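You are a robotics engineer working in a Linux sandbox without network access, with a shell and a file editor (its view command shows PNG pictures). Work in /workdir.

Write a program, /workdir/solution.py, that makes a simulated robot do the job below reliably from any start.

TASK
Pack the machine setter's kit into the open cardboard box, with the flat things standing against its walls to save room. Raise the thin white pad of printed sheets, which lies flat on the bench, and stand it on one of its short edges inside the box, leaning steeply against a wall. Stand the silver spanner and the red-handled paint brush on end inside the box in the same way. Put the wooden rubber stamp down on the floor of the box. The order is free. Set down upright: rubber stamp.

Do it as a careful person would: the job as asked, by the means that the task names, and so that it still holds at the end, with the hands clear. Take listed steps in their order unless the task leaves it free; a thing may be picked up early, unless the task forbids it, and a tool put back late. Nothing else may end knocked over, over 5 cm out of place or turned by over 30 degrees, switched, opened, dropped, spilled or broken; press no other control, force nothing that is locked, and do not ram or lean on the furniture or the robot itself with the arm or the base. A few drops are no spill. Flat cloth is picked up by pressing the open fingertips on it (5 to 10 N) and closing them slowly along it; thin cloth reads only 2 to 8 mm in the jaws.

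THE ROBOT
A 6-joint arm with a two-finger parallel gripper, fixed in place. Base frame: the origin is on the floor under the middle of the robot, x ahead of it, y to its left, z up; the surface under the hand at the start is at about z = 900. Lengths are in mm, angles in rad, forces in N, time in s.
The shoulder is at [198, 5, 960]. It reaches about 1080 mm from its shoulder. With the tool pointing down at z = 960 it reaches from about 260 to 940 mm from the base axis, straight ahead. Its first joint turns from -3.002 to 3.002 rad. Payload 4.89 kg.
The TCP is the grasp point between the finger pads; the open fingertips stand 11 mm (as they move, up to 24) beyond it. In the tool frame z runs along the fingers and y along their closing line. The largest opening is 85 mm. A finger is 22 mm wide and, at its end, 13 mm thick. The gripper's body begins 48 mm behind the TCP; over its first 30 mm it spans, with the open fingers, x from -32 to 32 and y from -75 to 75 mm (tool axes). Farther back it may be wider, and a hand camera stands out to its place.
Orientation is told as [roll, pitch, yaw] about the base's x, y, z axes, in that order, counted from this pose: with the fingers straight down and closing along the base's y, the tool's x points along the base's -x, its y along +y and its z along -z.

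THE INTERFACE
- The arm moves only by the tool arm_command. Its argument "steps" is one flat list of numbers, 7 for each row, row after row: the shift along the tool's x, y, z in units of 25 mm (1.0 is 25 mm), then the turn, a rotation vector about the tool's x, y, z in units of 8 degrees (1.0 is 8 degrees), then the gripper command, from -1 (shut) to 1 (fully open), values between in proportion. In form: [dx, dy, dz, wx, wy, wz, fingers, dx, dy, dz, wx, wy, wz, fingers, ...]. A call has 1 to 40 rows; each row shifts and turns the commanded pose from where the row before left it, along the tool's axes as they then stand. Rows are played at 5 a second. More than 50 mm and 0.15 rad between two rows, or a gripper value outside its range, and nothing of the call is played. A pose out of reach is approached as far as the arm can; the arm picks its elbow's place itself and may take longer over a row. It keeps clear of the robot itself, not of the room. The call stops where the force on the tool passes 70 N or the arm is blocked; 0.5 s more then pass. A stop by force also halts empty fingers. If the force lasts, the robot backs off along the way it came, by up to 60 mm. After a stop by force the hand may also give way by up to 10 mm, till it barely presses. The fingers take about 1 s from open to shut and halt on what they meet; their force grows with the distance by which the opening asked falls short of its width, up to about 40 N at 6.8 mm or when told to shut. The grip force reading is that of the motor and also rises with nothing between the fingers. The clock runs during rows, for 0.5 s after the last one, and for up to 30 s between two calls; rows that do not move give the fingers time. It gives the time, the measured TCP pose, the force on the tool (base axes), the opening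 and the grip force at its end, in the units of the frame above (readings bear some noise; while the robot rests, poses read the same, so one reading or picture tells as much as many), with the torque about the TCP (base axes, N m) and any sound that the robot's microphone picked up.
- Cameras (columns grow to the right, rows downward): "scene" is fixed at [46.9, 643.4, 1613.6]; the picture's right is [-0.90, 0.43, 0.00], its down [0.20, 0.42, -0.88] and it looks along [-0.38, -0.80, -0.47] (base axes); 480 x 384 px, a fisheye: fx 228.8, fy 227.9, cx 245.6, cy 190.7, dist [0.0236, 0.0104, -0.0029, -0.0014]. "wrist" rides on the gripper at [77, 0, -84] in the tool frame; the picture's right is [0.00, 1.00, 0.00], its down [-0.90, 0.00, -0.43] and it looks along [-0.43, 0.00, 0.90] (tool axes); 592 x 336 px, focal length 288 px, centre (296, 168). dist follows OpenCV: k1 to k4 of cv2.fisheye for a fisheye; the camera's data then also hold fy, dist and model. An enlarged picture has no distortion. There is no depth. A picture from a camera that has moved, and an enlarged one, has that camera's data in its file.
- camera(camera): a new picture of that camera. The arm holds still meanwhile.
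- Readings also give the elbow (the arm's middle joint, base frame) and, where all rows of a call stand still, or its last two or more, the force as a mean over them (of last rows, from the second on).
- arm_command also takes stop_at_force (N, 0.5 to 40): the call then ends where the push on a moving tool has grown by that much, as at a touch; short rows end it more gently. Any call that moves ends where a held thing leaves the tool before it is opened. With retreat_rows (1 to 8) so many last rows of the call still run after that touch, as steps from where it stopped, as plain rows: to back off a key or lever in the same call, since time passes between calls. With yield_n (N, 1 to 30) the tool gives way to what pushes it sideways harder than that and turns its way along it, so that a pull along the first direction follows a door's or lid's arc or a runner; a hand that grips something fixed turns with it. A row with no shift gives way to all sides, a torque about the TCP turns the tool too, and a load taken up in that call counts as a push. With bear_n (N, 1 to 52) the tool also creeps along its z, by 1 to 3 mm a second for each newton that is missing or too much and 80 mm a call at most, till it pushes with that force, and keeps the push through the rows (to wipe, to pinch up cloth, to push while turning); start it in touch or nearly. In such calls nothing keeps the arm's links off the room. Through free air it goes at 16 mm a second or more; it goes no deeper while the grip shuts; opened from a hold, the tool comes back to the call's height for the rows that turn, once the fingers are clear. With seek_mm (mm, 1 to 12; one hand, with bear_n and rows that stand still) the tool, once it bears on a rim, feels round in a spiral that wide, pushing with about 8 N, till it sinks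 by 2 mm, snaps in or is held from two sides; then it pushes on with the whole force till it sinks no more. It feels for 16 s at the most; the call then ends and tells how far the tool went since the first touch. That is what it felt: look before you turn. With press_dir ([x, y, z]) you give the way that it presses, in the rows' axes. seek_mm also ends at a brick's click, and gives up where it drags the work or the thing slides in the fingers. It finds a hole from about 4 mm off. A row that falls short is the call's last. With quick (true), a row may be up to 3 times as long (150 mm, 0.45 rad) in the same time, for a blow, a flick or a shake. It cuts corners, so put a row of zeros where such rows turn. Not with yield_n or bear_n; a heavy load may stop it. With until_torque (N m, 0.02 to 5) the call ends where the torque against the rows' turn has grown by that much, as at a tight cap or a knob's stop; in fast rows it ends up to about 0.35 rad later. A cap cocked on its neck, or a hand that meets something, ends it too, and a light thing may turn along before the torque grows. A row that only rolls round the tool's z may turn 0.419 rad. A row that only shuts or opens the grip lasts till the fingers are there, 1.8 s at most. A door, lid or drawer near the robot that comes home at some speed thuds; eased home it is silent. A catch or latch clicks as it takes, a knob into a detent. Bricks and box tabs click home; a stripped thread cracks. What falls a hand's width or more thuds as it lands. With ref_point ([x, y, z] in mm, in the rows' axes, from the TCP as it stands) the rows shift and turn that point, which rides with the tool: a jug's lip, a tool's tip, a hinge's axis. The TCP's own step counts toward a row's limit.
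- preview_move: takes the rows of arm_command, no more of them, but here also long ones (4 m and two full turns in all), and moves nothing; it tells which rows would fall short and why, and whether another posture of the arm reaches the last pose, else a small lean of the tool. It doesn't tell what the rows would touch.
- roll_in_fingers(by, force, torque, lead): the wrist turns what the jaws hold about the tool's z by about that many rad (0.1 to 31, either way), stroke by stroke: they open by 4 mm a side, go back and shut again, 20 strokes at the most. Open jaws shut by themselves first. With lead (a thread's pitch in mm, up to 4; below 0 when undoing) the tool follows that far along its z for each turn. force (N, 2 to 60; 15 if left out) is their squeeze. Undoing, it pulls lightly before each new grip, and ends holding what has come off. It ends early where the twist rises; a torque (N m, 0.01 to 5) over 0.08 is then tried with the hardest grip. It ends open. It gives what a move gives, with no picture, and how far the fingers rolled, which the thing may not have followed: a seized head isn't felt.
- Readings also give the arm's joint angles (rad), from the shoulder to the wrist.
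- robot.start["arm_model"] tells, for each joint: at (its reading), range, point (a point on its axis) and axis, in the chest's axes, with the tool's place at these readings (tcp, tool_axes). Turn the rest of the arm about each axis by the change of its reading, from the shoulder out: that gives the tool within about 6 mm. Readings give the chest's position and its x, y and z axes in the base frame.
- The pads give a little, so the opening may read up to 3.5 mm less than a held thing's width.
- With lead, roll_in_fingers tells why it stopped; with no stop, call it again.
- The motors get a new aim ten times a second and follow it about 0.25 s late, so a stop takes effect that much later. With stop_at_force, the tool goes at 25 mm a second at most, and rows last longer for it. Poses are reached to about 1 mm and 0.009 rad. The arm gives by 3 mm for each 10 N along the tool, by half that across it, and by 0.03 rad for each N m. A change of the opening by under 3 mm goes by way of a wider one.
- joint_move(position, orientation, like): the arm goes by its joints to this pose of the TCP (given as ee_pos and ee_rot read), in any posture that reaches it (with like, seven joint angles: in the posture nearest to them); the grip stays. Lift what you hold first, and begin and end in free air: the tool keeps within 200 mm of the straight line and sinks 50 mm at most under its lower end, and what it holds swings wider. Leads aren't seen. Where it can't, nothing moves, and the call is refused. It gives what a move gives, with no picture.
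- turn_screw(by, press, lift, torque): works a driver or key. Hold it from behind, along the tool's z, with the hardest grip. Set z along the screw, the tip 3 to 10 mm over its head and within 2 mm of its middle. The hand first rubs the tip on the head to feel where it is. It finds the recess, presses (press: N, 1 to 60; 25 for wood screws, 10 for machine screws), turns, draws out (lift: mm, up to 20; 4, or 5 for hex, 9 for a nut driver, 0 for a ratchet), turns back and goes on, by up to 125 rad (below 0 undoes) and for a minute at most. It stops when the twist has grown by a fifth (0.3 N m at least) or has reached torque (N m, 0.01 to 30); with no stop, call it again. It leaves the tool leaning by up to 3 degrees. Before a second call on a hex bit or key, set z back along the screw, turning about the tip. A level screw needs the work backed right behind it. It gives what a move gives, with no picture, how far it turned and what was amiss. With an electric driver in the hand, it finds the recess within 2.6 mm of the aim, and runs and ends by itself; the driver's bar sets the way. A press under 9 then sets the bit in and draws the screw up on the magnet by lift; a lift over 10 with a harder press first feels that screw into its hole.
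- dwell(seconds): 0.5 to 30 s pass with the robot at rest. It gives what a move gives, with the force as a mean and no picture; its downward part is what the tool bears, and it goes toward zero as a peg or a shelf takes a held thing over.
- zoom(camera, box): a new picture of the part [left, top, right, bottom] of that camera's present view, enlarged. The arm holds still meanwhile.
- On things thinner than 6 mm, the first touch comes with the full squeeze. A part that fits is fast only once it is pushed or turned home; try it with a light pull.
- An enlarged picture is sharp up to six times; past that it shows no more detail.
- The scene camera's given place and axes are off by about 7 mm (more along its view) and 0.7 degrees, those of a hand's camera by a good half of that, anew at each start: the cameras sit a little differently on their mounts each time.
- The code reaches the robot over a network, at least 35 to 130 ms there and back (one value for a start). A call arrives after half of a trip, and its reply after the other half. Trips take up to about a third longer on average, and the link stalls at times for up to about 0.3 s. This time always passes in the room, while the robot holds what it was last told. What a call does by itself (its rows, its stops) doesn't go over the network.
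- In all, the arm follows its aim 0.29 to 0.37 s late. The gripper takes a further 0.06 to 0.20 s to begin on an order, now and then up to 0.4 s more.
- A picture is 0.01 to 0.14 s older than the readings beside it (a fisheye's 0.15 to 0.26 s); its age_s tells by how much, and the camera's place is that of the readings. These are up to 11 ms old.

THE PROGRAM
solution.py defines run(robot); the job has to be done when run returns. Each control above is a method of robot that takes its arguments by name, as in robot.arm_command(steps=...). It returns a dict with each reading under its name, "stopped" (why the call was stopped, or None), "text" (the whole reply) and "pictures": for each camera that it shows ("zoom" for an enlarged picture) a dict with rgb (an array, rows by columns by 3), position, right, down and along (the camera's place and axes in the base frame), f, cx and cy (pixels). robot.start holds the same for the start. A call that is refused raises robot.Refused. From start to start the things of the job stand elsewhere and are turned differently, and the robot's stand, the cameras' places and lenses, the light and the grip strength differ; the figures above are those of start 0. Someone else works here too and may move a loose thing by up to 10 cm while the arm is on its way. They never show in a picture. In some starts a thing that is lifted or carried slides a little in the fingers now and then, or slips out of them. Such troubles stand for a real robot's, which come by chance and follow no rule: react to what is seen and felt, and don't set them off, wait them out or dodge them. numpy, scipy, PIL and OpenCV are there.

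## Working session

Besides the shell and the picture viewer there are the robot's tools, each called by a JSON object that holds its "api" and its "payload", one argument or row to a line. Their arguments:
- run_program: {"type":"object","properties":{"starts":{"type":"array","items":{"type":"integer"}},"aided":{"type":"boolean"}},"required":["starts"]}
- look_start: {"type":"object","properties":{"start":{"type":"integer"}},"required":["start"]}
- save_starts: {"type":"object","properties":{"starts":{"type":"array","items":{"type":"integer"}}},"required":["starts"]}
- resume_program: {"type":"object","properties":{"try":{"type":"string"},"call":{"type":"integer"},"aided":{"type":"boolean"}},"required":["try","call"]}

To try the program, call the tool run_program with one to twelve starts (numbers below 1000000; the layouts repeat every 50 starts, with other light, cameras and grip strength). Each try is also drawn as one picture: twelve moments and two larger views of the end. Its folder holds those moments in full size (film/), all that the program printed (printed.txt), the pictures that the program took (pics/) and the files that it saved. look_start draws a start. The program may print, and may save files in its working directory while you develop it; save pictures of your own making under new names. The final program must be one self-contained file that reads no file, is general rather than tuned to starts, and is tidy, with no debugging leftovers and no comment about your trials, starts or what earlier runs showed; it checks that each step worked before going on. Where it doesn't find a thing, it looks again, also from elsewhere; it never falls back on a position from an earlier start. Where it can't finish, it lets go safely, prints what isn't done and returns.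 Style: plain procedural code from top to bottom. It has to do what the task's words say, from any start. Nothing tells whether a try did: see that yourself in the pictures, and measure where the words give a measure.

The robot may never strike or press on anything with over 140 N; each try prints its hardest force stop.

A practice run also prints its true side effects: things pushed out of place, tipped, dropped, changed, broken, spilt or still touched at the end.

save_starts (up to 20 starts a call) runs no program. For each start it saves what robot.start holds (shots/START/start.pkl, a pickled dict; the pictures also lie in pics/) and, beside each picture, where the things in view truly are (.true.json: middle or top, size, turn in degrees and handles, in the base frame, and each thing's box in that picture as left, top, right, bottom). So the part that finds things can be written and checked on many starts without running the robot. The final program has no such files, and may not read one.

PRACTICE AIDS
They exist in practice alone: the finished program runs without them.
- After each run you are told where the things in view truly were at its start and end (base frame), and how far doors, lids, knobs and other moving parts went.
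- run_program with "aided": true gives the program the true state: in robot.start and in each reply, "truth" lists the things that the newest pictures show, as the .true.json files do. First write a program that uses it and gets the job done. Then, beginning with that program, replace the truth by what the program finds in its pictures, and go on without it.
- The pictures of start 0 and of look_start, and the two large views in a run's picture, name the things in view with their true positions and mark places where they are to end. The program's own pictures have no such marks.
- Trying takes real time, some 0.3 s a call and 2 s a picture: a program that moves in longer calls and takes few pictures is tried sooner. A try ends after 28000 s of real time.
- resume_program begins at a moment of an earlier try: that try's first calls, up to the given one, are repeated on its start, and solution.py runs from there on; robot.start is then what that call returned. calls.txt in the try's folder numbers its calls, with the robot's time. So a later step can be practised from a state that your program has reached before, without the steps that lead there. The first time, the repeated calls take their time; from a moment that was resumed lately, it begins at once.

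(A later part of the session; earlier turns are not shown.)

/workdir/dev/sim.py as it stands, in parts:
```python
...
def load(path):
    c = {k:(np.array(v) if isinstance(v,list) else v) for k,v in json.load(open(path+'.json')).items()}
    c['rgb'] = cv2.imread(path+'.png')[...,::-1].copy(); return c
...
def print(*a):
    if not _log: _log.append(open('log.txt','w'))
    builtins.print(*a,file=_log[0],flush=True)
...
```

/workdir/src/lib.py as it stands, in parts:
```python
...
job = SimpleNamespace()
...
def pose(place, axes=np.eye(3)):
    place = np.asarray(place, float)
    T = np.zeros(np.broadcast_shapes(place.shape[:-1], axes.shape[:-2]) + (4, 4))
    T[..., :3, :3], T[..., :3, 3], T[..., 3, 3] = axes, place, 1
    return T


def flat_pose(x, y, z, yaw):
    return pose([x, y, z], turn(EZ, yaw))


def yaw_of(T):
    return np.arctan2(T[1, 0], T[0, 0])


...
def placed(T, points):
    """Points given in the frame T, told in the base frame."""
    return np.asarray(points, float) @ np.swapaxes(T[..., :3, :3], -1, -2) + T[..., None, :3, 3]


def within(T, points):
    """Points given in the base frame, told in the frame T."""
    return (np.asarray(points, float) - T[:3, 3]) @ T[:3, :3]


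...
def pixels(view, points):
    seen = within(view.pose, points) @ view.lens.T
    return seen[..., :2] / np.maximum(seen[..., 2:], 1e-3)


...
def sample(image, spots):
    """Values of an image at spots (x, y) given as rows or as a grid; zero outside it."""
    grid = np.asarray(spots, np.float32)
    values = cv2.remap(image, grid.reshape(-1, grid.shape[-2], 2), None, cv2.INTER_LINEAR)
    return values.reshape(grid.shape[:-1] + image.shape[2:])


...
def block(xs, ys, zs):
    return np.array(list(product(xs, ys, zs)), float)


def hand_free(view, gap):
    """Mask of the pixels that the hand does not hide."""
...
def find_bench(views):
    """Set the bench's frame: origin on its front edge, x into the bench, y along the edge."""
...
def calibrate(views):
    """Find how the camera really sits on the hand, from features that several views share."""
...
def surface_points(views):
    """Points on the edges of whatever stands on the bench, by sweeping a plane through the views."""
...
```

{"api": "run_program", "payload": {
  "starts": [9,27,20,23,43,12,17,5,0,28],
  "aided": true
}}

```text
start 9: the program ran to its end; ended at 45 s after 32 calls; force stops 0; side effects: none; picture: runs/013_start9/film.png
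truly, at the start (base frame, mm): pad of moulding recipe sheets middle [285.0, 594.0, 903.0], turned 84.0 degrees; open cardboard box middle [548.0, 421.0, 1000.0], turned 59.0 degrees; spanner middle [90.0, 912.0, 904.0], turned -136.0 degrees; paint brush middle [-19.0, 792.0, 908.0], turned -42.0 degrees; rubber stamp middle [1006.0, 288.0, 939.0], turned 139.0 degrees
truly, at the end (base frame, mm): pad of moulding recipe sheets middle [285.0, 594.0, 903.0], turned 84.0 degrees; open cardboard box middle [548.0, 421.0, 1000.0], turned 59.0 degrees; paint brush middle [-19.0, 792.0, 908.0], turned -42.0 degrees; rubber stamp middle [1006.0, 288.0, 939.0], turned 139.0 degrees; cup lid middle [781.0, 294.0, 1004.0], turned -40.0 degrees; plastic cup middle [845.0, 223.0, 953.0], turned -20.0 degrees
truly, parts that move: tester ram slides from 0 (shut) to 58 (open) mm: 0 at the start, 0 to 0 on the way, 0 at the end; green test key slides from 0 (shut) to 3 (open) mm: -0 at the start, -0 to -0 on the way, -0 at the end; black forward key slides from 0 (shut) to 3 (open) mm: -0 at the start, -0 to -0 on the way, -0 at the end; white back key slides from 0 (shut) to 3 (open) mm: -0 at the start, -0 to -0 on the way, -0 at the end; blue find part key slides from 0 (shut) to 3 (open) mm: -0 at the start, -0 to -0 on the way, -0 at the end; green belt on key slides from 0 (shut) to 3 (open) mm: -0 at the start, -0 to -0 on the way, -0 at the end; red belt off key slides from 0 (shut) to 3 (open) mm: -0 at the start, -0 to -0 on the way, -0 at the end; feed handwheel turns from 0 (shut) to 360 (open) degrees: -0 at the start, -0 to -0 on the way, -0 at the end
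True 45.2 428.5 17

start 27: the program ran to its end; ended at 37 s after 32 calls; force stops 0; side effects: none; picture: runs/013_start27/film.png
truly, at the start (base frame, mm): pad of moulding recipe sheets middle [510.0, -76.0, 903.0], turned 32.0 degrees; open cardboard box middle [393.0, -376.0, 1000.0], turned -48.0 degrees; spanner middle [993.0, 286.0, 904.0], turned 172.0 degrees; paint brush middle [788.0, 103.0, 908.0], turned 67.0 degrees; rubber stamp middle [276.0, -680.0, 939.0], turned 99.0 degrees; carton top [394.0, -373.0, 906.0], turned -48.0 degrees
truly, at the end (base frame, mm): pad of moulding recipe sheets middle [510.0, -76.0, 903.0], turned 32.0 degrees; open cardboard box middle [393.0, -376.0, 1000.0], turned -48.0 degrees; spanner middle [993.0, 286.0, 904.0], turned 172.0 degrees; paint brush middle [788.0, 103.0, 908.0], turned 67.0 degrees; rubber stamp middle [276.0, -680.0, 939.0], turned 99.0 degrees; carton top [394.0, -373.0, 906.0], turned -48.0 degrees; cup lid middle [230.0, -590.0, 1004.0], turned -130.0 degrees; plastic cup middle [159.0, -654.0, 953.0], turned -110.0 degrees; ink pad middle [25.0, -795.0, 908.0], turned -135.0 degrees; plastic cup middle [230.0, -590.0, 953.0], turned -130.0 degrees
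truly, parts that move: tester ram slides from 0 (shut) to 58 (open) mm: 0 at the start, 0 to 0 on the way, 0 at the end; kitchen scale tare button slides from 0 (shut) to 2 (open) mm: -0 at the start, -0 to -0 on the way, -0 at the end; blue air valve turns from 0 (shut) to 90 (open) degrees: 0 at the start, 0 to 0 on the way, 0 at the end; green test key slides from 0 (shut) to 3 (open) mm: -0 at the start, -0 to -0 on the way, -0 at the end; white back key slides from 0 (shut) to 3 (open) mm: -0 at the start, -0 to -0 on the way, -0 at the end; blue find part key slides from 0 (shut) to 3 (open) mm: -0 at the start, -0 to -0 on the way, -0 at the end; black forward key slides from 0 (shut) to 3 (open) mm: -0 at the start, -0 to -0 on the way, -0 at the end; yellow reset key slides from 0 (shut) to 3 (open) mm: -0 at the start, -0 to -0 on the way, -0 at the end
True -44.2 341.2 17

start 20: the program ran to its end; ended at 36 s after 32 calls; force stops 0; side effects: none; picture: runs/013_start20/film.png
truly, at the start (base frame, mm): pad of moulding recipe sheets middle [602.0, -134.0, 903.0], turned -171.0 degrees; open cardboard box middle [408.0, -382.0, 1000.0], turned -39.0 degrees; spanner middle [1017.0, 166.0, 904.0], turned 86.0 degrees; paint brush middle [861.0, -62.0, 908.0], turned -163.0 degrees; rubber stamp middle [287.0, -617.0, 939.0], turned 46.0 degrees; carton top [408.0, -378.0, 906.0], turned -39.0 degrees
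truly, at the end (base frame, mm): pad of moulding recipe sheets middle [602.0, -134.0, 903.0], turned -171.0 degrees; open cardboard box middle [408.0, -382.0, 1000.0], turned -39.0 degrees; spanner middle [1017.0, 166.0, 904.0], turned 86.0 degrees; paint brush middle [861.0, -62.0, 908.0], turned -163.0 degrees; rubber stamp middle [287.0, -617.0, 939.0], turned 46.0 degrees; carton top [408.0, -378.0, 906.0], turned -39.0 degrees
truly, parts that move: tester ram slides from 0 (shut) to 58 (open) mm: 0 at the start, 0 to 0 on the way, 0 at the end; kitchen scale tare button slides from 0 (shut) to 2 (open) mm: -0 at the start, -0 to -0 on the way, -0 at the end; green test key slides from 0 (shut) to 3 (open) mm: -0 at the start, -0 to -0 on the way, -0 at the end; black forward key slides from 0 (shut) to 3 (open) mm: -0 at the start, -0 to -0 on the way, -0 at the end; blue find part key slides from 0 (shut) to 3 (open) mm: -0 at the start, -0 to -0 on the way, -0 at the end; white back key slides from 0 (shut) to 3 (open) mm: -0 at the start, -0 to -0 on the way, -0 at the end; yellow reset key slides from 0 (shut) to 3 (open) mm: -0 at the start, -0 to -0 on the way, -0 at the end; feed handwheel turns from 0 (shut) to 360 (open) degrees: -0 at the start, -0 to -0 on the way, -0 at the end
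True -43.2 442.3 17

start 23: the program ran to its end; ended at 42 s after 32 calls; force stops 0; side effects: none; picture: runs/013_start23/film.png
truly, at the start (base frame, mm): pad of moulding recipe sheets middle [426.0, 265.0, 903.0], turned 98.0 degrees; open cardboard box middle [508.0, -14.0, 1000.0], turned -21.0 degrees; spanner middle [400.0, 902.0, 904.0], turned 112.0 degrees; paint brush middle [560.0, 394.0, 908.0], turned 83.0 degrees; rubber stamp middle [420.0, -569.0, 939.0], turned -138.0 degrees; carton top [507.0, -11.0, 906.0], turned -21.0 degrees
truly, at the end (base frame, mm): pad of moulding recipe sheets middle [426.0, 265.0, 903.0], turned 98.0 degrees; open cardboard box middle [508.0, -14.0, 1000.0], turned -21.0 degrees; spanner middle [400.0, 902.0, 904.0], turned 112.0 degrees; paint brush middle [560.0, 394.0, 908.0], turned 83.0 degrees; rubber stamp middle [420.0, -569.0, 939.0], turned -138.0 degrees; ink pad middle [622.0, -545.0, 908.0], turned -90.0 degrees
truly, parts that move: yellow reset key slides from 0 (shut) to 3 (open) mm: -0 at the start, -0 to -0 on the way, -0 at the end; blue find part key slides from 0 (shut) to 3 (open) mm: -0 at the start, -0 to -0 on the way, -0 at the end; tester ram slides from 0 (shut) to 58 (open) mm: 0 at the start, 0 to 0 on the way, 0 at the end; kitchen scale tare button slides from 0 (shut) to 2 (open) mm: -0 at the start, -0 to -0 on the way, -0 at the end; blue air valve turns from 0 (shut) to 90 (open) degrees: 0 at the start, 0 to 0 on the way, 0 at the end; green test key slides from 0 (shut) to 3 (open) mm: -0 at the start, -0 to -0 on the way, -0 at the end; black forward key slides from 0 (shut) to 3 (open) mm: -0 at the start, -0 to -0 on the way, -0 at the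 end; feed handwheel turns from 0 (shut) to 360 (open) degrees: -0 at the start, -0 to -0 on the way, -0 at the end
True 0.3 330.5 17

start 43: the program ran to its end; ended at 37 s after 32 calls; force stops 0; side effects: none; picture: runs/013_start43/film.png
truly, at the start (base frame, mm): pad of moulding recipe sheets middle [521.0, -361.0, 903.0], turned 155.0 degrees; open cardboard box middle [402.0, -607.0, 1000.0], turned 135.0 degrees; spanner middle [715.0, -2.0, 904.0], turned -101.0 degrees; paint brush middle [791.0, -213.0, 908.0], turned 45.0 degrees; rubber stamp middle [112.0, -731.0, 939.0], turned -173.0 degrees
truly, at the end (base frame, mm): pad of moulding recipe sheets middle [521.0, -361.0, 903.0], turned 155.0 degrees; open cardboard box middle [402.0, -607.0, 1000.0], turned 135.0 degrees; spanner middle [715.0, -2.0, 904.0], turned -101.0 degrees; paint brush middle [791.0, -213.0, 908.0], turned 45.0 degrees; rubber stamp middle [112.0, -731.0, 939.0], turned -173.0 degrees
truly, parts that move: tester ram slides from 0 (shut) to 58 (open) mm: 0 at the start, 0 to 0 on the way, 0 at the end; kitchen scale tare button slides from 0 (shut) to 2 (open) mm: -0 at the start, -0 to -0 on the way, -0 at the end; green test key slides from 0 (shut) to 3 (open) mm: -0 at the start, -0 to -0 on the way, -0 at the end; feed handwheel turns from 0 (shut) to 360 (open) degrees: -0 at the start, -0 to -0 on the way, -0 at the end
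True -45.8 413.8 17

start 12: the program ran to its end; ended at 43 s after 32 calls; force stops 0; side effects: none; picture: runs/013_start12/film.png
truly, at the start (base frame, mm): pad of moulding recipe sheets middle [467.0, 181.0, 903.0], turned 132.0 degrees; open cardboard box middle [549.0, -129.0, 1000.0], turned -10.0 degrees; spanner middle [455.0, 765.0, 904.0], turned -63.0 degrees; paint brush middle [589.0, 398.0, 908.0], turned -160.0 degrees; rubber stamp middle [386.0, -607.0, 939.0], turned -54.0 degrees; carton top [547.0, -126.0, 906.0], turned -10.0 degrees
truly, at the end (base frame, mm): pad of moulding recipe sheets middle [467.0, 181.0, 903.0], turned 132.0 degrees; open cardboard box middle [549.0, -129.0, 1000.0], turned -10.0 degrees; spanner middle [455.0, 765.0, 904.0], turned -63.0 degrees; paint brush middle [589.0, 398.0, 908.0], turned -160.0 degrees; rubber stamp middle [386.0, -607.0, 939.0], turned -54.0 degrees; cup lid middle [660.0, -399.0, 1004.0], turned -85.0 degrees; plastic cup middle [655.0, -494.0, 953.0], turned -65.0 degrees
truly, parts that move: black forward key slides from 0 (shut) to 3 (open) mm: -0 at the start, -0 to -0 on the way, -0 at the end; white back key slides from 0 (shut) to 3 (open) mm: -0 at the start, -0 to -0 on the way, -0 at the end; blue find part key slides from 0 (shut) to 3 (open) mm: -0 at the start, -0 to -0 on the way, -0 at the end; tester ram slides from 0 (shut) to 58 (open) mm: 0 at the start, 0 to 0 on the way, 0 at the end; kitchen scale tare button slides from 0 (shut) to 2 (open) mm: -0 at the start, -0 to -0 on the way, -0 at the end; blue air valve turns from 0 (shut) to 90 (open) degrees: 0 at the start, 0 to 0 on the way, 0 at the end; green test key slides from 0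 (shut) to 3 (open) mm: -0 at the start, -0 to -0 on the way, -0 at the end; yellow reset key slides from 0 (shut) to 3 (open) mm: -0 at the start, -0 to -0 on the way, -0 at the end
True -0.5 328.0 17

start 17: the program ran to its end; ended at 40 s after 32 calls; force stops 0; side effects: none; picture: runs/013_start17/film.png
truly, at the start (base frame, mm): pad of moulding recipe sheets middle [521.0, -27.0, 903.0], turned 133.0 degrees; open cardboard box middle [253.0, -406.0, 1000.0], turned -44.0 degrees; spanner middle [879.0, 231.0, 904.0], turned 77.0 degrees; paint brush middle [773.0, -104.0, 908.0], turned -27.0 degrees; rubber stamp middle [122.0, -957.0, 939.0], turned 142.0 degrees; plastic cup middle [516.0, -346.0, 953.0], turned -150.0 degrees; cracked cup middle [633.0, -350.0, 953.0], turned -130.0 degrees
truly, at the end (base frame, mm): pad of moulding recipe sheets middle [521.0, -27.0, 903.0], turned 133.0 degrees; open cardboard box middle [253.0, -406.0, 1000.0], turned -44.0 degrees; spanner middle [879.0, 231.0, 904.0], turned 77.0 degrees; paint brush middle [773.0, -104.0, 908.0], turned -27.0 degrees; rubber stamp middle [122.0, -957.0, 939.0], turned 142.0 degrees; cup lid middle [163.0, -665.0, 1004.0], turned -130.0 degrees; plastic cup middle [92.0, -728.0, 953.0], turned -110.0 degrees; plastic cup middle [163.0, -665.0, 953.0], turned -130.0 degrees
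truly, parts that move: tester ram slides from 0 (shut) to 58 (open) mm: 0 at the start, 0 to 0 on the way, 0 at the end; kitchen scale tare button slides from 0 (shut) to 2 (open) mm: -0 at the start, -0 to -0 on the way, -0 at the end; blue air valve turns from 0 (shut) to 90 (open) degrees: 0 at the start, 0 to 0 on the way, 0 at the end; green test key slides from 0 (shut) to 3 (open) mm: -0 at the start, -0 to -0 on the way, -0 at the end; white back key slides from 0 (shut) to 3 (open) mm: -0 at the start, -0 to -0 on the way, -0 at the end; black forward key slides from 0 (shut) to 3 (open) mm: -0 at the start, -0 to -0 on the way, -0 at the end; yellow reset key slides from 0 (shut) to 3 (open) mm: -0 at the start, -0 to -0 on the way, -0 at the end; blue find part key slides from 0 (shut) to 3 (open) mm: -0 at the start, -0 to -0 on the way, -0 at the end
True -44.8 332.8 17

start 5: the program ran to its end; ended at 39 s after 32 calls; force stops 0; side effects: none; picture: runs/013_start5/film.png
truly, at the start (base frame, mm): pad of moulding recipe sheets middle [393.0, 352.0, 903.0], turned 12.0 degrees; open cardboard box middle [460.0, -73.0, 1000.0], turned -166.0 degrees; spanner middle [415.0, 782.0, 904.0], turned 42.0 degrees; paint brush middle [594.0, 400.0, 908.0], turned -44.0 degrees; rubber stamp middle [360.0, -635.0, 939.0], turned 132.0 degrees; carton top [463.0, -75.0, 906.0], turned -166.0 degrees
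truly, at the end (base frame, mm): pad of moulding recipe sheets middle [393.0, 352.0, 903.0], turned 12.0 degrees; open cardboard box middle [460.0, -73.0, 1000.0], turned -166.0 degrees; spanner middle [415.0, 782.0, 904.0], turned 42.0 degrees; paint brush middle [594.0, 400.0, 908.0], turned -44.0 degrees; rubber stamp middle [360.0, -635.0, 939.0], turned 132.0 degrees; plastic cup middle [579.0, -400.0, 953.0], turned -65.0 degrees; cup lid middle [584.0, -305.0, 1004.0], turned -85.0 degrees; ink pad middle [584.0, -595.0, 908.0], turned -90.0 degrees
truly, parts that move: blue find part key slides from 0 (shut) to 3 (open) mm: -0 at the start, -0 to -0 on the way, -0 at the end; black forward key slides from 0 (shut) to 3 (open) mm: -0 at the start, -0 to -0 on the way, -0 at the end; yellow reset key slides from 0 (shut) to 3 (open) mm: -0 at the start, -0 to -0 on the way, -0 at the end; white back key slides from 0 (shut) to 3 (open) mm: -0 at the start, -0 to -0 on the way, -0 at the end; tester ram slides from 0 (shut) to 58 (open) mm: 0 at the start, 0 to 0 on the way, 0 at the end; kitchen scale tare button slides from 0 (shut) to 2 (open) mm: -0 at the start, -0 to -0 on the way, -0 at the end; blue air valve turns from 0 (shut) to 90 (open) degrees: 0 at the start, 0 to 0 on the way, 0 at the end; green test key slides from 0 (shut) to 3 (open) mm: -0 at the start, -0 to -0 on the way, -0 at the end
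True -0.4 323.0 17

start 0: the program ran to its end; ended at 35 s after 32 calls; force stops 0; side effects: none; picture: runs/013_start0/film.png
truly, at the start (base frame, mm): pad of moulding recipe sheets middle [565.0, -149.0, 903.0], turned -154.0 degrees; open cardboard box middle [399.0, -501.0, 1000.0], turned 125.0 degrees; paint brush middle [703.0, -59.0, 908.0], turned 128.0 degrees; rubber stamp middle [202.0, -706.0, 939.0], turned -163.0 degrees; carton top [398.0, -504.0, 906.0], turned 125.0 degrees; cup lid middle [351.0, -782.0, 1004.0], turned -130.0 degrees
truly, at the end (base frame, mm): pad of moulding recipe sheets middle [565.0, -149.0, 903.0], turned -154.0 degrees; open cardboard box middle [399.0, -501.0, 1000.0], turned 125.0 degrees; paint brush middle [703.0, -59.0, 908.0], turned 128.0 degrees; rubber stamp middle [202.0, -706.0, 939.0], turned -163.0 degrees
truly, parts that move: tester ram slides from 0 (shut) to 58 (open) mm: 0 at the start, 0 to 0 on the way, 0 at the end; kitchen scale tare button slides from 0 (shut) to 2 (open) mm: -0 at the start, -0 to -0 on the way, -0 at the end; green test key slides from 0 (shut) to 3 (open) mm: -0 at the start, -0 to -0 on the way, -0 at the end; white back key slides from 0 (shut) to 3 (open) mm: -0 at the start, -0 to -0 on the way, -0 at the end; black forward key slides from 0 (shut) to 3 (open) mm: -0 at the start, -0 to -0 on the way, -0 at the end; blue find part key slides from 0 (shut) to 3 (open) mm: -0 at the start, -0 to -0 on the way, -0 at the end; green belt on key slides from 0 (shut) to 3 (open) mm: -0 at the start, -0 to -0 on the way, -0 at the end; yellow reset key slides from 0 (shut) to 3 (open) mm: -0 at the start, -0 to -0 on the way, -0 at the end
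True -43.1 442.9 17

start 28: the program ran to its end; ended at 36 s after 32 calls; force stops 0; side effects: none; picture: runs/013_start28/film.png
truly, at the start (base frame, mm): pad of moulding recipe sheets middle [583.0, -88.0, 903.0], turned -135.0 degrees; open cardboard box middle [385.0, -389.0, 1000.0], turned -45.0 degrees; spanner middle [947.0, 206.0, 904.0], turned 128.0 degrees; paint brush middle [737.0, -120.0, 908.0], turned -129.0 degrees; rubber stamp middle [201.0, -966.0, 939.0], turned -23.0 degrees; carton top [385.0, -385.0, 906.0], turned -45.0 degrees
truly, at the end (base frame, mm): pad of moulding recipe sheets middle [583.0, -88.0, 903.0], turned -135.0 degrees; open cardboard box middle [385.0, -389.0, 1000.0], turned -45.0 degrees; spanner middle [947.0, 206.0, 904.0], turned 128.0 degrees; paint brush middle [737.0, -120.0, 908.0], turned -129.0 degrees; rubber stamp middle [201.0, -966.0, 939.0], turned -23.0 degrees; carton top [385.0, -385.0, 906.0], turned -45.0 degrees; cup lid middle [304.0, -665.0, 1004.0], turned -130.0 degrees; plastic cup middle [233.0, -728.0, 953.0], turned -110.0 degrees
truly, parts that move: tester ram slides from 0 (shut) to 58 (open) mm: 0 at the start, 0 to 0 on the way, 0 at the end; kitchen scale tare button slides from 0 (shut) to 2 (open) mm: -0 at the start, -0 to -0 on the way, -0 at the end; green test key slides from 0 (shut) to 3 (open) mm: -0 at the start, -0 to -0 on the way, -0 at the end; white back key slides from 0 (shut) to 3 (open) mm: -0 at the start, -0 to -0 on the way, -0 at the end; black forward key slides from 0 (shut) to 3 (open) mm: -0 at the start, -0 to -0 on the way, -0 at the end; blue find part key slides from 0 (shut) to 3 (open) mm: -0 at the start, -0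 to -0 on the way, -0 at the end; yellow reset key slides from 0 (shut) to 3 (open) mm: -0 at the start, -0 to -0 on the way, -0 at the end; green belt on key slides from 0 (shut) to 3 (open) mm: -0 at the start, -0 to -0 on the way, -0 at the end
True -42.5 455.3 17
```

```bash
cd /workdir && mkdir -p data && for d in runs/013_*; do n=${d##*start}; cp $d/sv.pkl data/raw$n.pkl; done; cat dev/t2.py; cat > src/prep.py <<'EOF'
import sys,pickle,time
sys.path.insert(0,'/workdir/src')
from lib import *
import lib
for n in sys.argv[1:]:
    views=pickle.load(open(f'/workdir/data/raw{n}.pkl','rb'))
    job.__dict__.update(camera_fix=np.eye(4),calibrated=False,things={})
    t=time.time(); calibrate(views); t1=time.time()
    for v in views: v.free=hand_free(v,getattr(v,'width',85))
    find_bench(views); t2=time.time()
    pts=surface_points(views); t3=time.time()
    print(n,job.camera_fix[:3,3].round(1),np.degrees(Rotation.from_matrix(job.camera_fix[:3,:3]).as_rotvec()).round(2),'bench',np.degrees(yaw_of(job.bench)).round(2),np.linalg.norm(job.bench[:2,3]).round(1),job.bench_ends.round(),len(pts),'t',round(t1-t,1),round(t2-t1,1),round(t3-t2,1))
    pickle.dump(dict(views=views,bench=job.bench,ends=job.bench_ends,pts=pts,fix=job.camera_fix),open(f'/workdir/data/cal{n}.pkl','wb'))
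EOF
python src/prep.py 9 27 20 23 43 12 17 5 0 28
```

```text
from base import *
for s in range(50):
    th={}
    for c in ['scene','wrist']:
        for t in json.load(open(f'../shots/{s}/pics/000_{c}.true.json'))['things']: th[t['name']]=t
    b=th.get('open cardboard box'); az=np.degrees(np.arctan2(b['centre'][1],b['centre'][0])) if b else np.nan
    a=45*round((az+5)/45) if b else 0
    o=f'{s:2d} a{a:4d} '
    for n in ('open cardboard box','pad of moulding recipe sheets','spanner','paint brush','rubber stamp'):
        if n in th:
            t=th[n]; P=rot(EZ,np.radians(-a))@t['centre']; o+=f"|{P[0]:4.0f},{P[1]:4.0f} y{(t['yaw']-a+180)%360-180:4.0f} r{np.hypot(t['centre'][0]-60,t['centre'][1]):4.0f}"
        else: o+='|'+' '*21
    print(o)
9 [ 2.8 -1.3  3.8] [ 0.01 -0.22  0.15] bench 45.04 429.9 [-677.  928.] 87877 t 3.4 0.2 6.3
27 [-0.9  1.9 -3. ] [-0.2  -0.33  0.73] bench -44.96 329.6 [-618.  989.] 96773 t 3.6 0.1 6.5
20 [-0.   2.8 -5.2] [-0.17  0.16 -0.16] bench -45.0 428.1 [-623.  991.] 91296 t 3.3 0.2 6.0
23 [-0.4 -3.  -9.4] [-0.12  0.17  0.19] bench -0.05 328.2 [-620.  988.] 93725 t 3.9 0.2 6.2
43 [-4.4  0.7  1. ] [ 0.2   0.08 -0.16] bench -44.96 428.8 [-726.  895.] 79751 t 3.2 0.1 6.8
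12 [ 1.7 -4.6  4. ] [-0.47  0.17 -0.66] bench 0.01 329.9 [-726.  893.] 96590 t 4.8 0.2 7.4
17 [-0.1 -0.5  0.9] [-0.11 -0.24  0.18] bench -44.99 328.8 [-718.  895.] 105140 t 5.3 0.3 9.5
5 [-1.3 -2.   1.1] [ 0.48 -0.18 -0.29] bench 0.0 330.4 [-663.  944.] 96480 t 5.4 0.2 7.9
0 [ 2.6  4.9 -2.7] [ 0.09  0.01 -0.16] bench -44.93 431.2 [-675.  942.] 86170 t 3.9 0.2 6.0
28 [ 1.4  5.2 -3.6] [-0.37 -0.1  -0.24] bench -45.04 429.9 [-625.  994.] 84026 t 3.7 0.1 6.3
```

```bash
cd /workdir && cat > src/dv.py <<'EOF'
import sys,pickle,time
sys.path.insert(0,'/workdir/src')
import numpy as np, cv2
NAMES={"pad of moulding recipe sheets":"pad","open cardboard box":"box","carton":"floor","spanner":"spanner","paint brush":"brush","rubber stamp":"stamp"}
def load(n,job):
    d=pickle.load(open(f'/workdir/data/cal{n}.pkl','rb'))
    job.__dict__.update(camera_fix=d['fix'],calibrated=True,things={},bench=d['bench'],bench_ends=d['ends'],width=0,held=None)
    tr={}
    for v in d['views']:
        for t in v.truth or []:
            if t['name'] in NAMES: tr[NAMES[t['name']]]=t
    return d['views'],d['pts'],tr
EOF
cat > src/v1.py <<'EOF'
from dv import *
from lib import *
rows=[]
for n in sys.argv[1:]:
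    views,pts,tr=load(n,job)
    s=1.5
    d,a=np.meshgrid(np.arange(600,-60,-s),np.arange(1020,-760,-s),indexing='ij')
    P=placed(job.bench,np.stack([d,a,0*d+3],-1).reshape(-1,3)).reshape(d.shape+(3,))
    best=np.full(d.shape,-1.);out=np.zeros(d.shape+(3,),np.uint8)
    for v in views:
        px=pixels(v,P); ok=sample(v.free,px)>0
        r=P-v.pose[:3,3]; w=-r[...,2]/np.linalg.norm(r,axis=-1)*ok
        m=ok&(w>best); out[m]=sample(v.rgb,px)[m]; best[m]=w[m]
    q=within(job.bench,pts); o2=out.copy()//2
    hi=q[q[:,2]>14]; hi=hi[np.argsort(hi[:,2])]
    col=cv2.applyColorMap(np.clip(hi[:,2]*1.4,0,255).astype(np.uint8)[:,None],cv2.COLORMAP_JET)[:,0,::-1]
    i=((600-hi[:,0])/s).astype(int);j=((1020-hi[:,1])/s).astype(int);k=(i>=0)&(i<d.shape[0])&(j>=0)&(j<d.shape[1])
    o2[i[k],j[k]]=col[k]
    rows+=[np.hstack([out,o2]) if 0 else np.vstack([out,o2])]
cv2.imwrite('/workdir/dev/v.png',np.vstack(rows)[...,::-1])
EOF
python src/v1.py 9 27
```

```text
(no output)
```

View /workdir/dev/v.png

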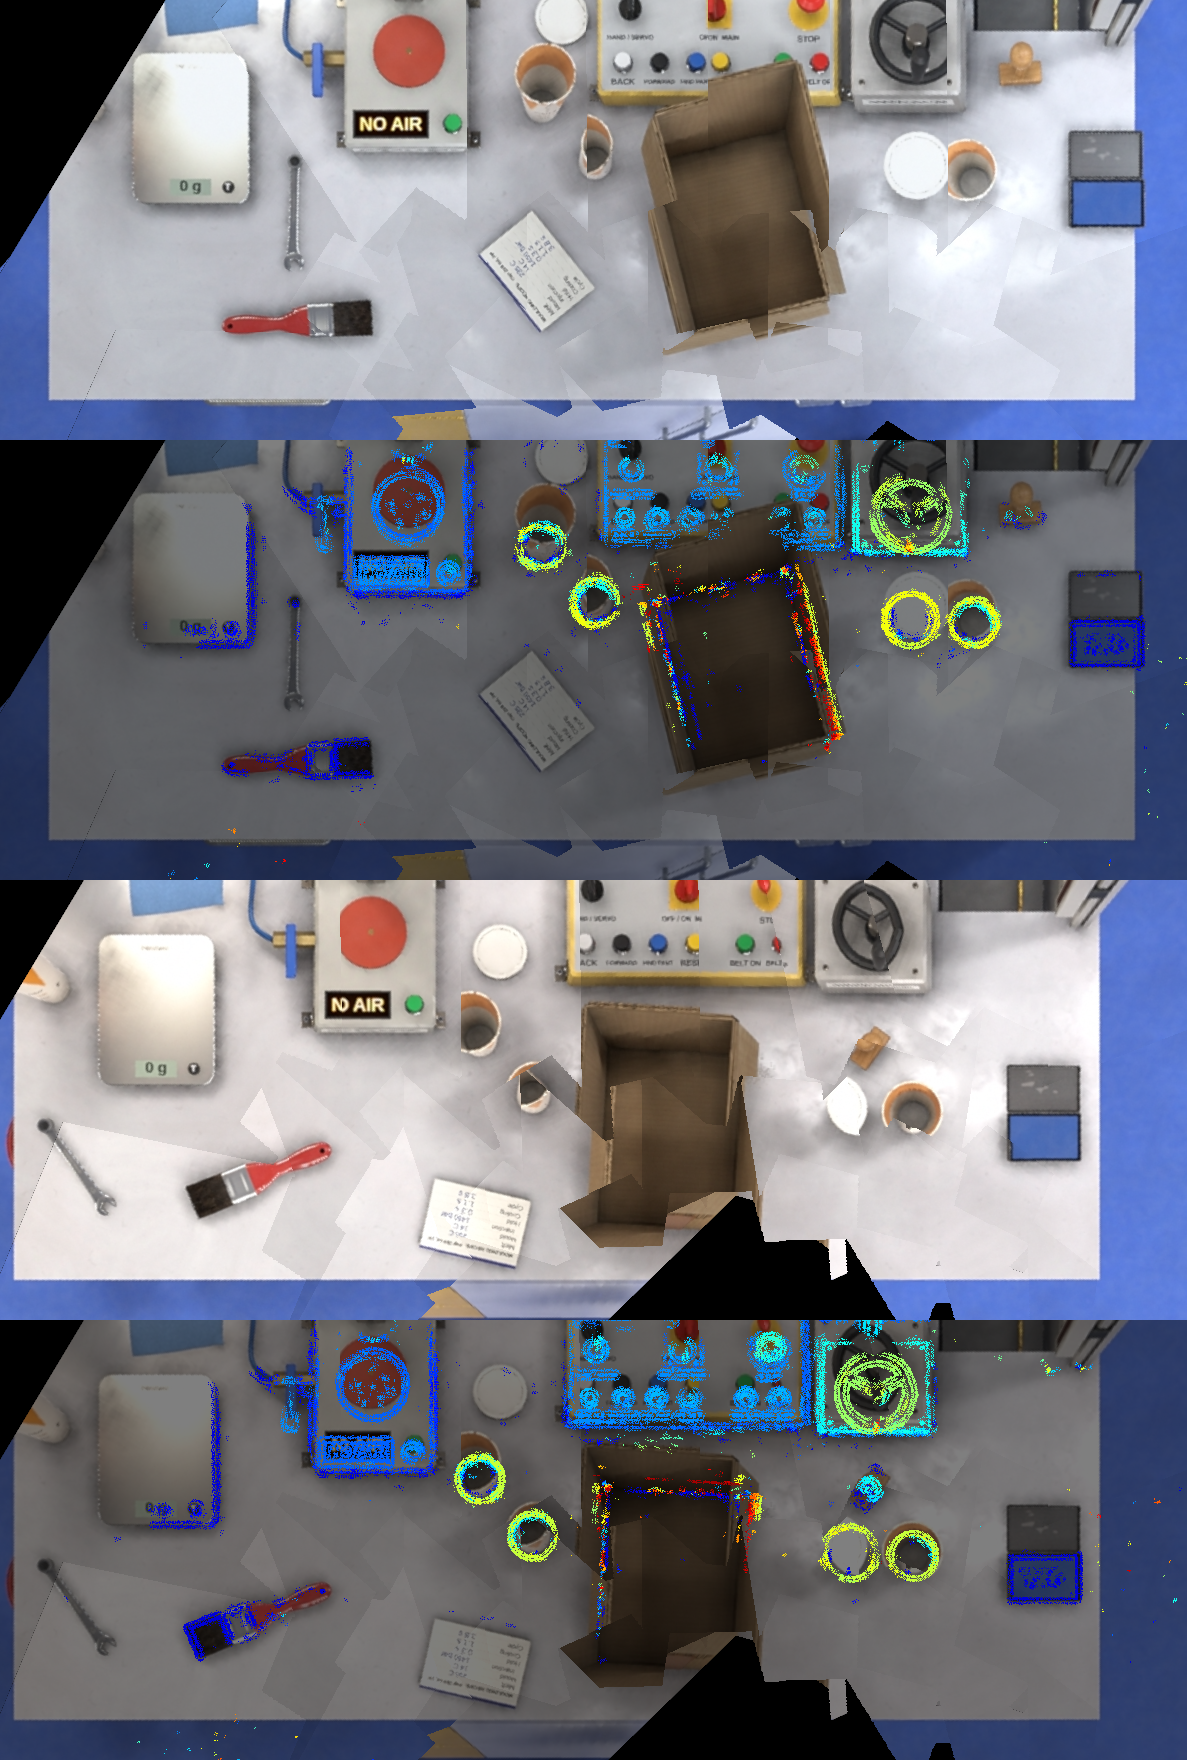

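```bash
cd /workdir && cat > src/v2.py <<'EOF'
from dv import *
from lib import *
views,pts,tr=load(sys.argv[1],job)
ims=[]
for v in views:
    im=v.rgb.copy(); im[v.free==0]=im[v.free==0]//2+np.array([100,0,0],np.uint8)
    ims.append(cv2.resize(im,None,fx=0.66,fy=0.66,interpolation=cv2.INTER_AREA))
    print(within(job.bench,v.pose[:3,3]).round(),end=' ')
while len(ims)%4: ims.append(ims[0]*0)
cv2.imwrite('/workdir/dev/v.png',np.vstack([np.hstack(ims[i:i+4]) for i in range(0,len(ims),4)])[...,::-1])
EOF
python src/v2.py 27
```

```text
[-111.  224.  547.] [108. 437. 533.] [102. 623. 532.] [245. 595. 531.] [146. 507. 533.] [246. 417. 533.] [145. 326. 533.] [249. 238. 532.] [150. 146. 533.] [249.  58. 534.] [152. -32. 533.] [ 252. -120.  533.] [ 177. -192.  533.] [ 283. -275.  537.] [ 213. -356.  536.] [ 322. -435.  544.] [ 191. -490.  540.] 
```

View /workdir/dev/v.png

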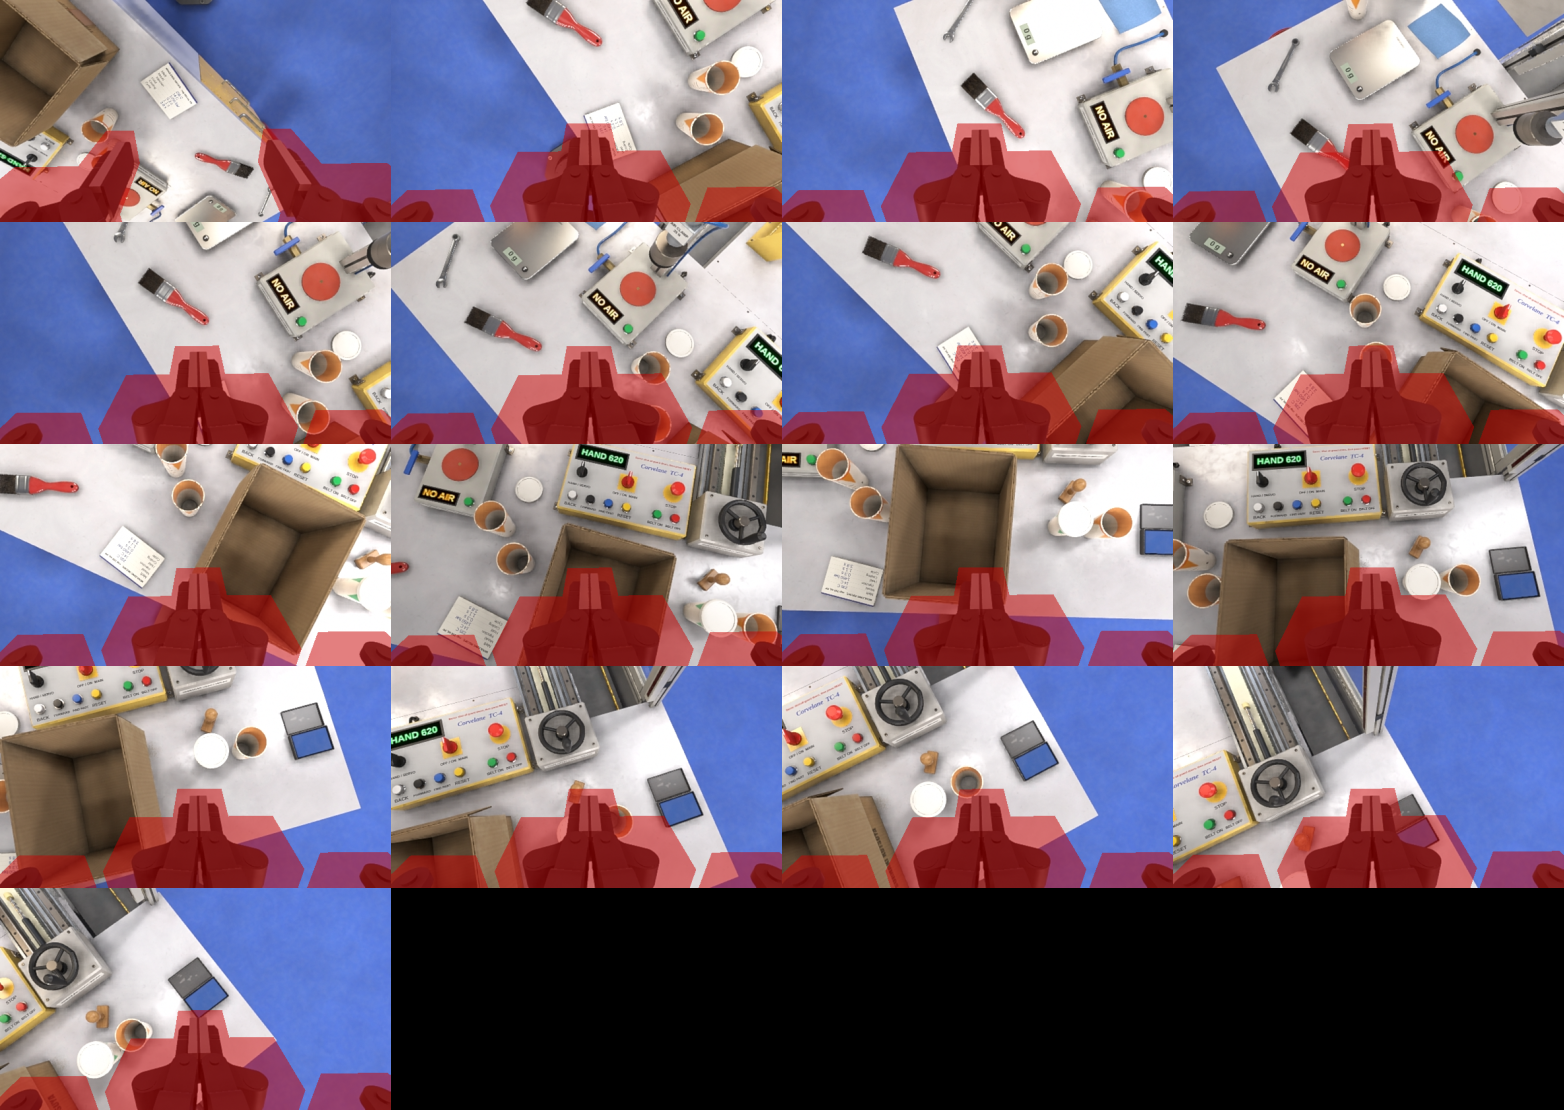

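```bash
cd /workdir && cat > src/v3.py <<'EOF'
from dv import *
from lib import *
rows=[]
for n in sys.argv[1:]:
    views,pts,tr=load(n,job)
    row=[]
    for name in ('spanner','brush','pad','stamp'):
        if name not in tr: row.append(np.zeros((150,500 if name!='stamp' else 300,3),np.uint8)); continue
        t=tr[name]; T=flat_pose(*t['centre'],np.radians(t['yaw']))
        if name=='pad': T[2,3]=906
        vs=[v for v in views if sample(v.free,pixels(v,placed(T,block((-60,0,60),(-20,20),(0,))))).min()>0]
        vs.sort(key=lambda v:np.linalg.norm(v.pose[:3,3]-T[:3,3]))
        w=125 if name!='stamp' else 75
        x,y=np.meshgrid(np.arange(-w,w),np.arange(75,-75,-1))
        P=placed(T,np.stack([x,y,0*x],-1).reshape(-1,3)).reshape(x.shape+(3,))
        for k in (0,1): row.append(sample(vs[k].rgb,pixels(vs[k],P)) if len(vs)>k else np.zeros(x.shape+(3,),np.uint8))
    rows.append(np.hstack(row))
cv2.imwrite('/workdir/dev/v.png',np.vstack(rows)[...,::-1])
EOF
python src/v3.py 9 27 20 23 43 12 17 5 0 28
```

```text
(no output)
```

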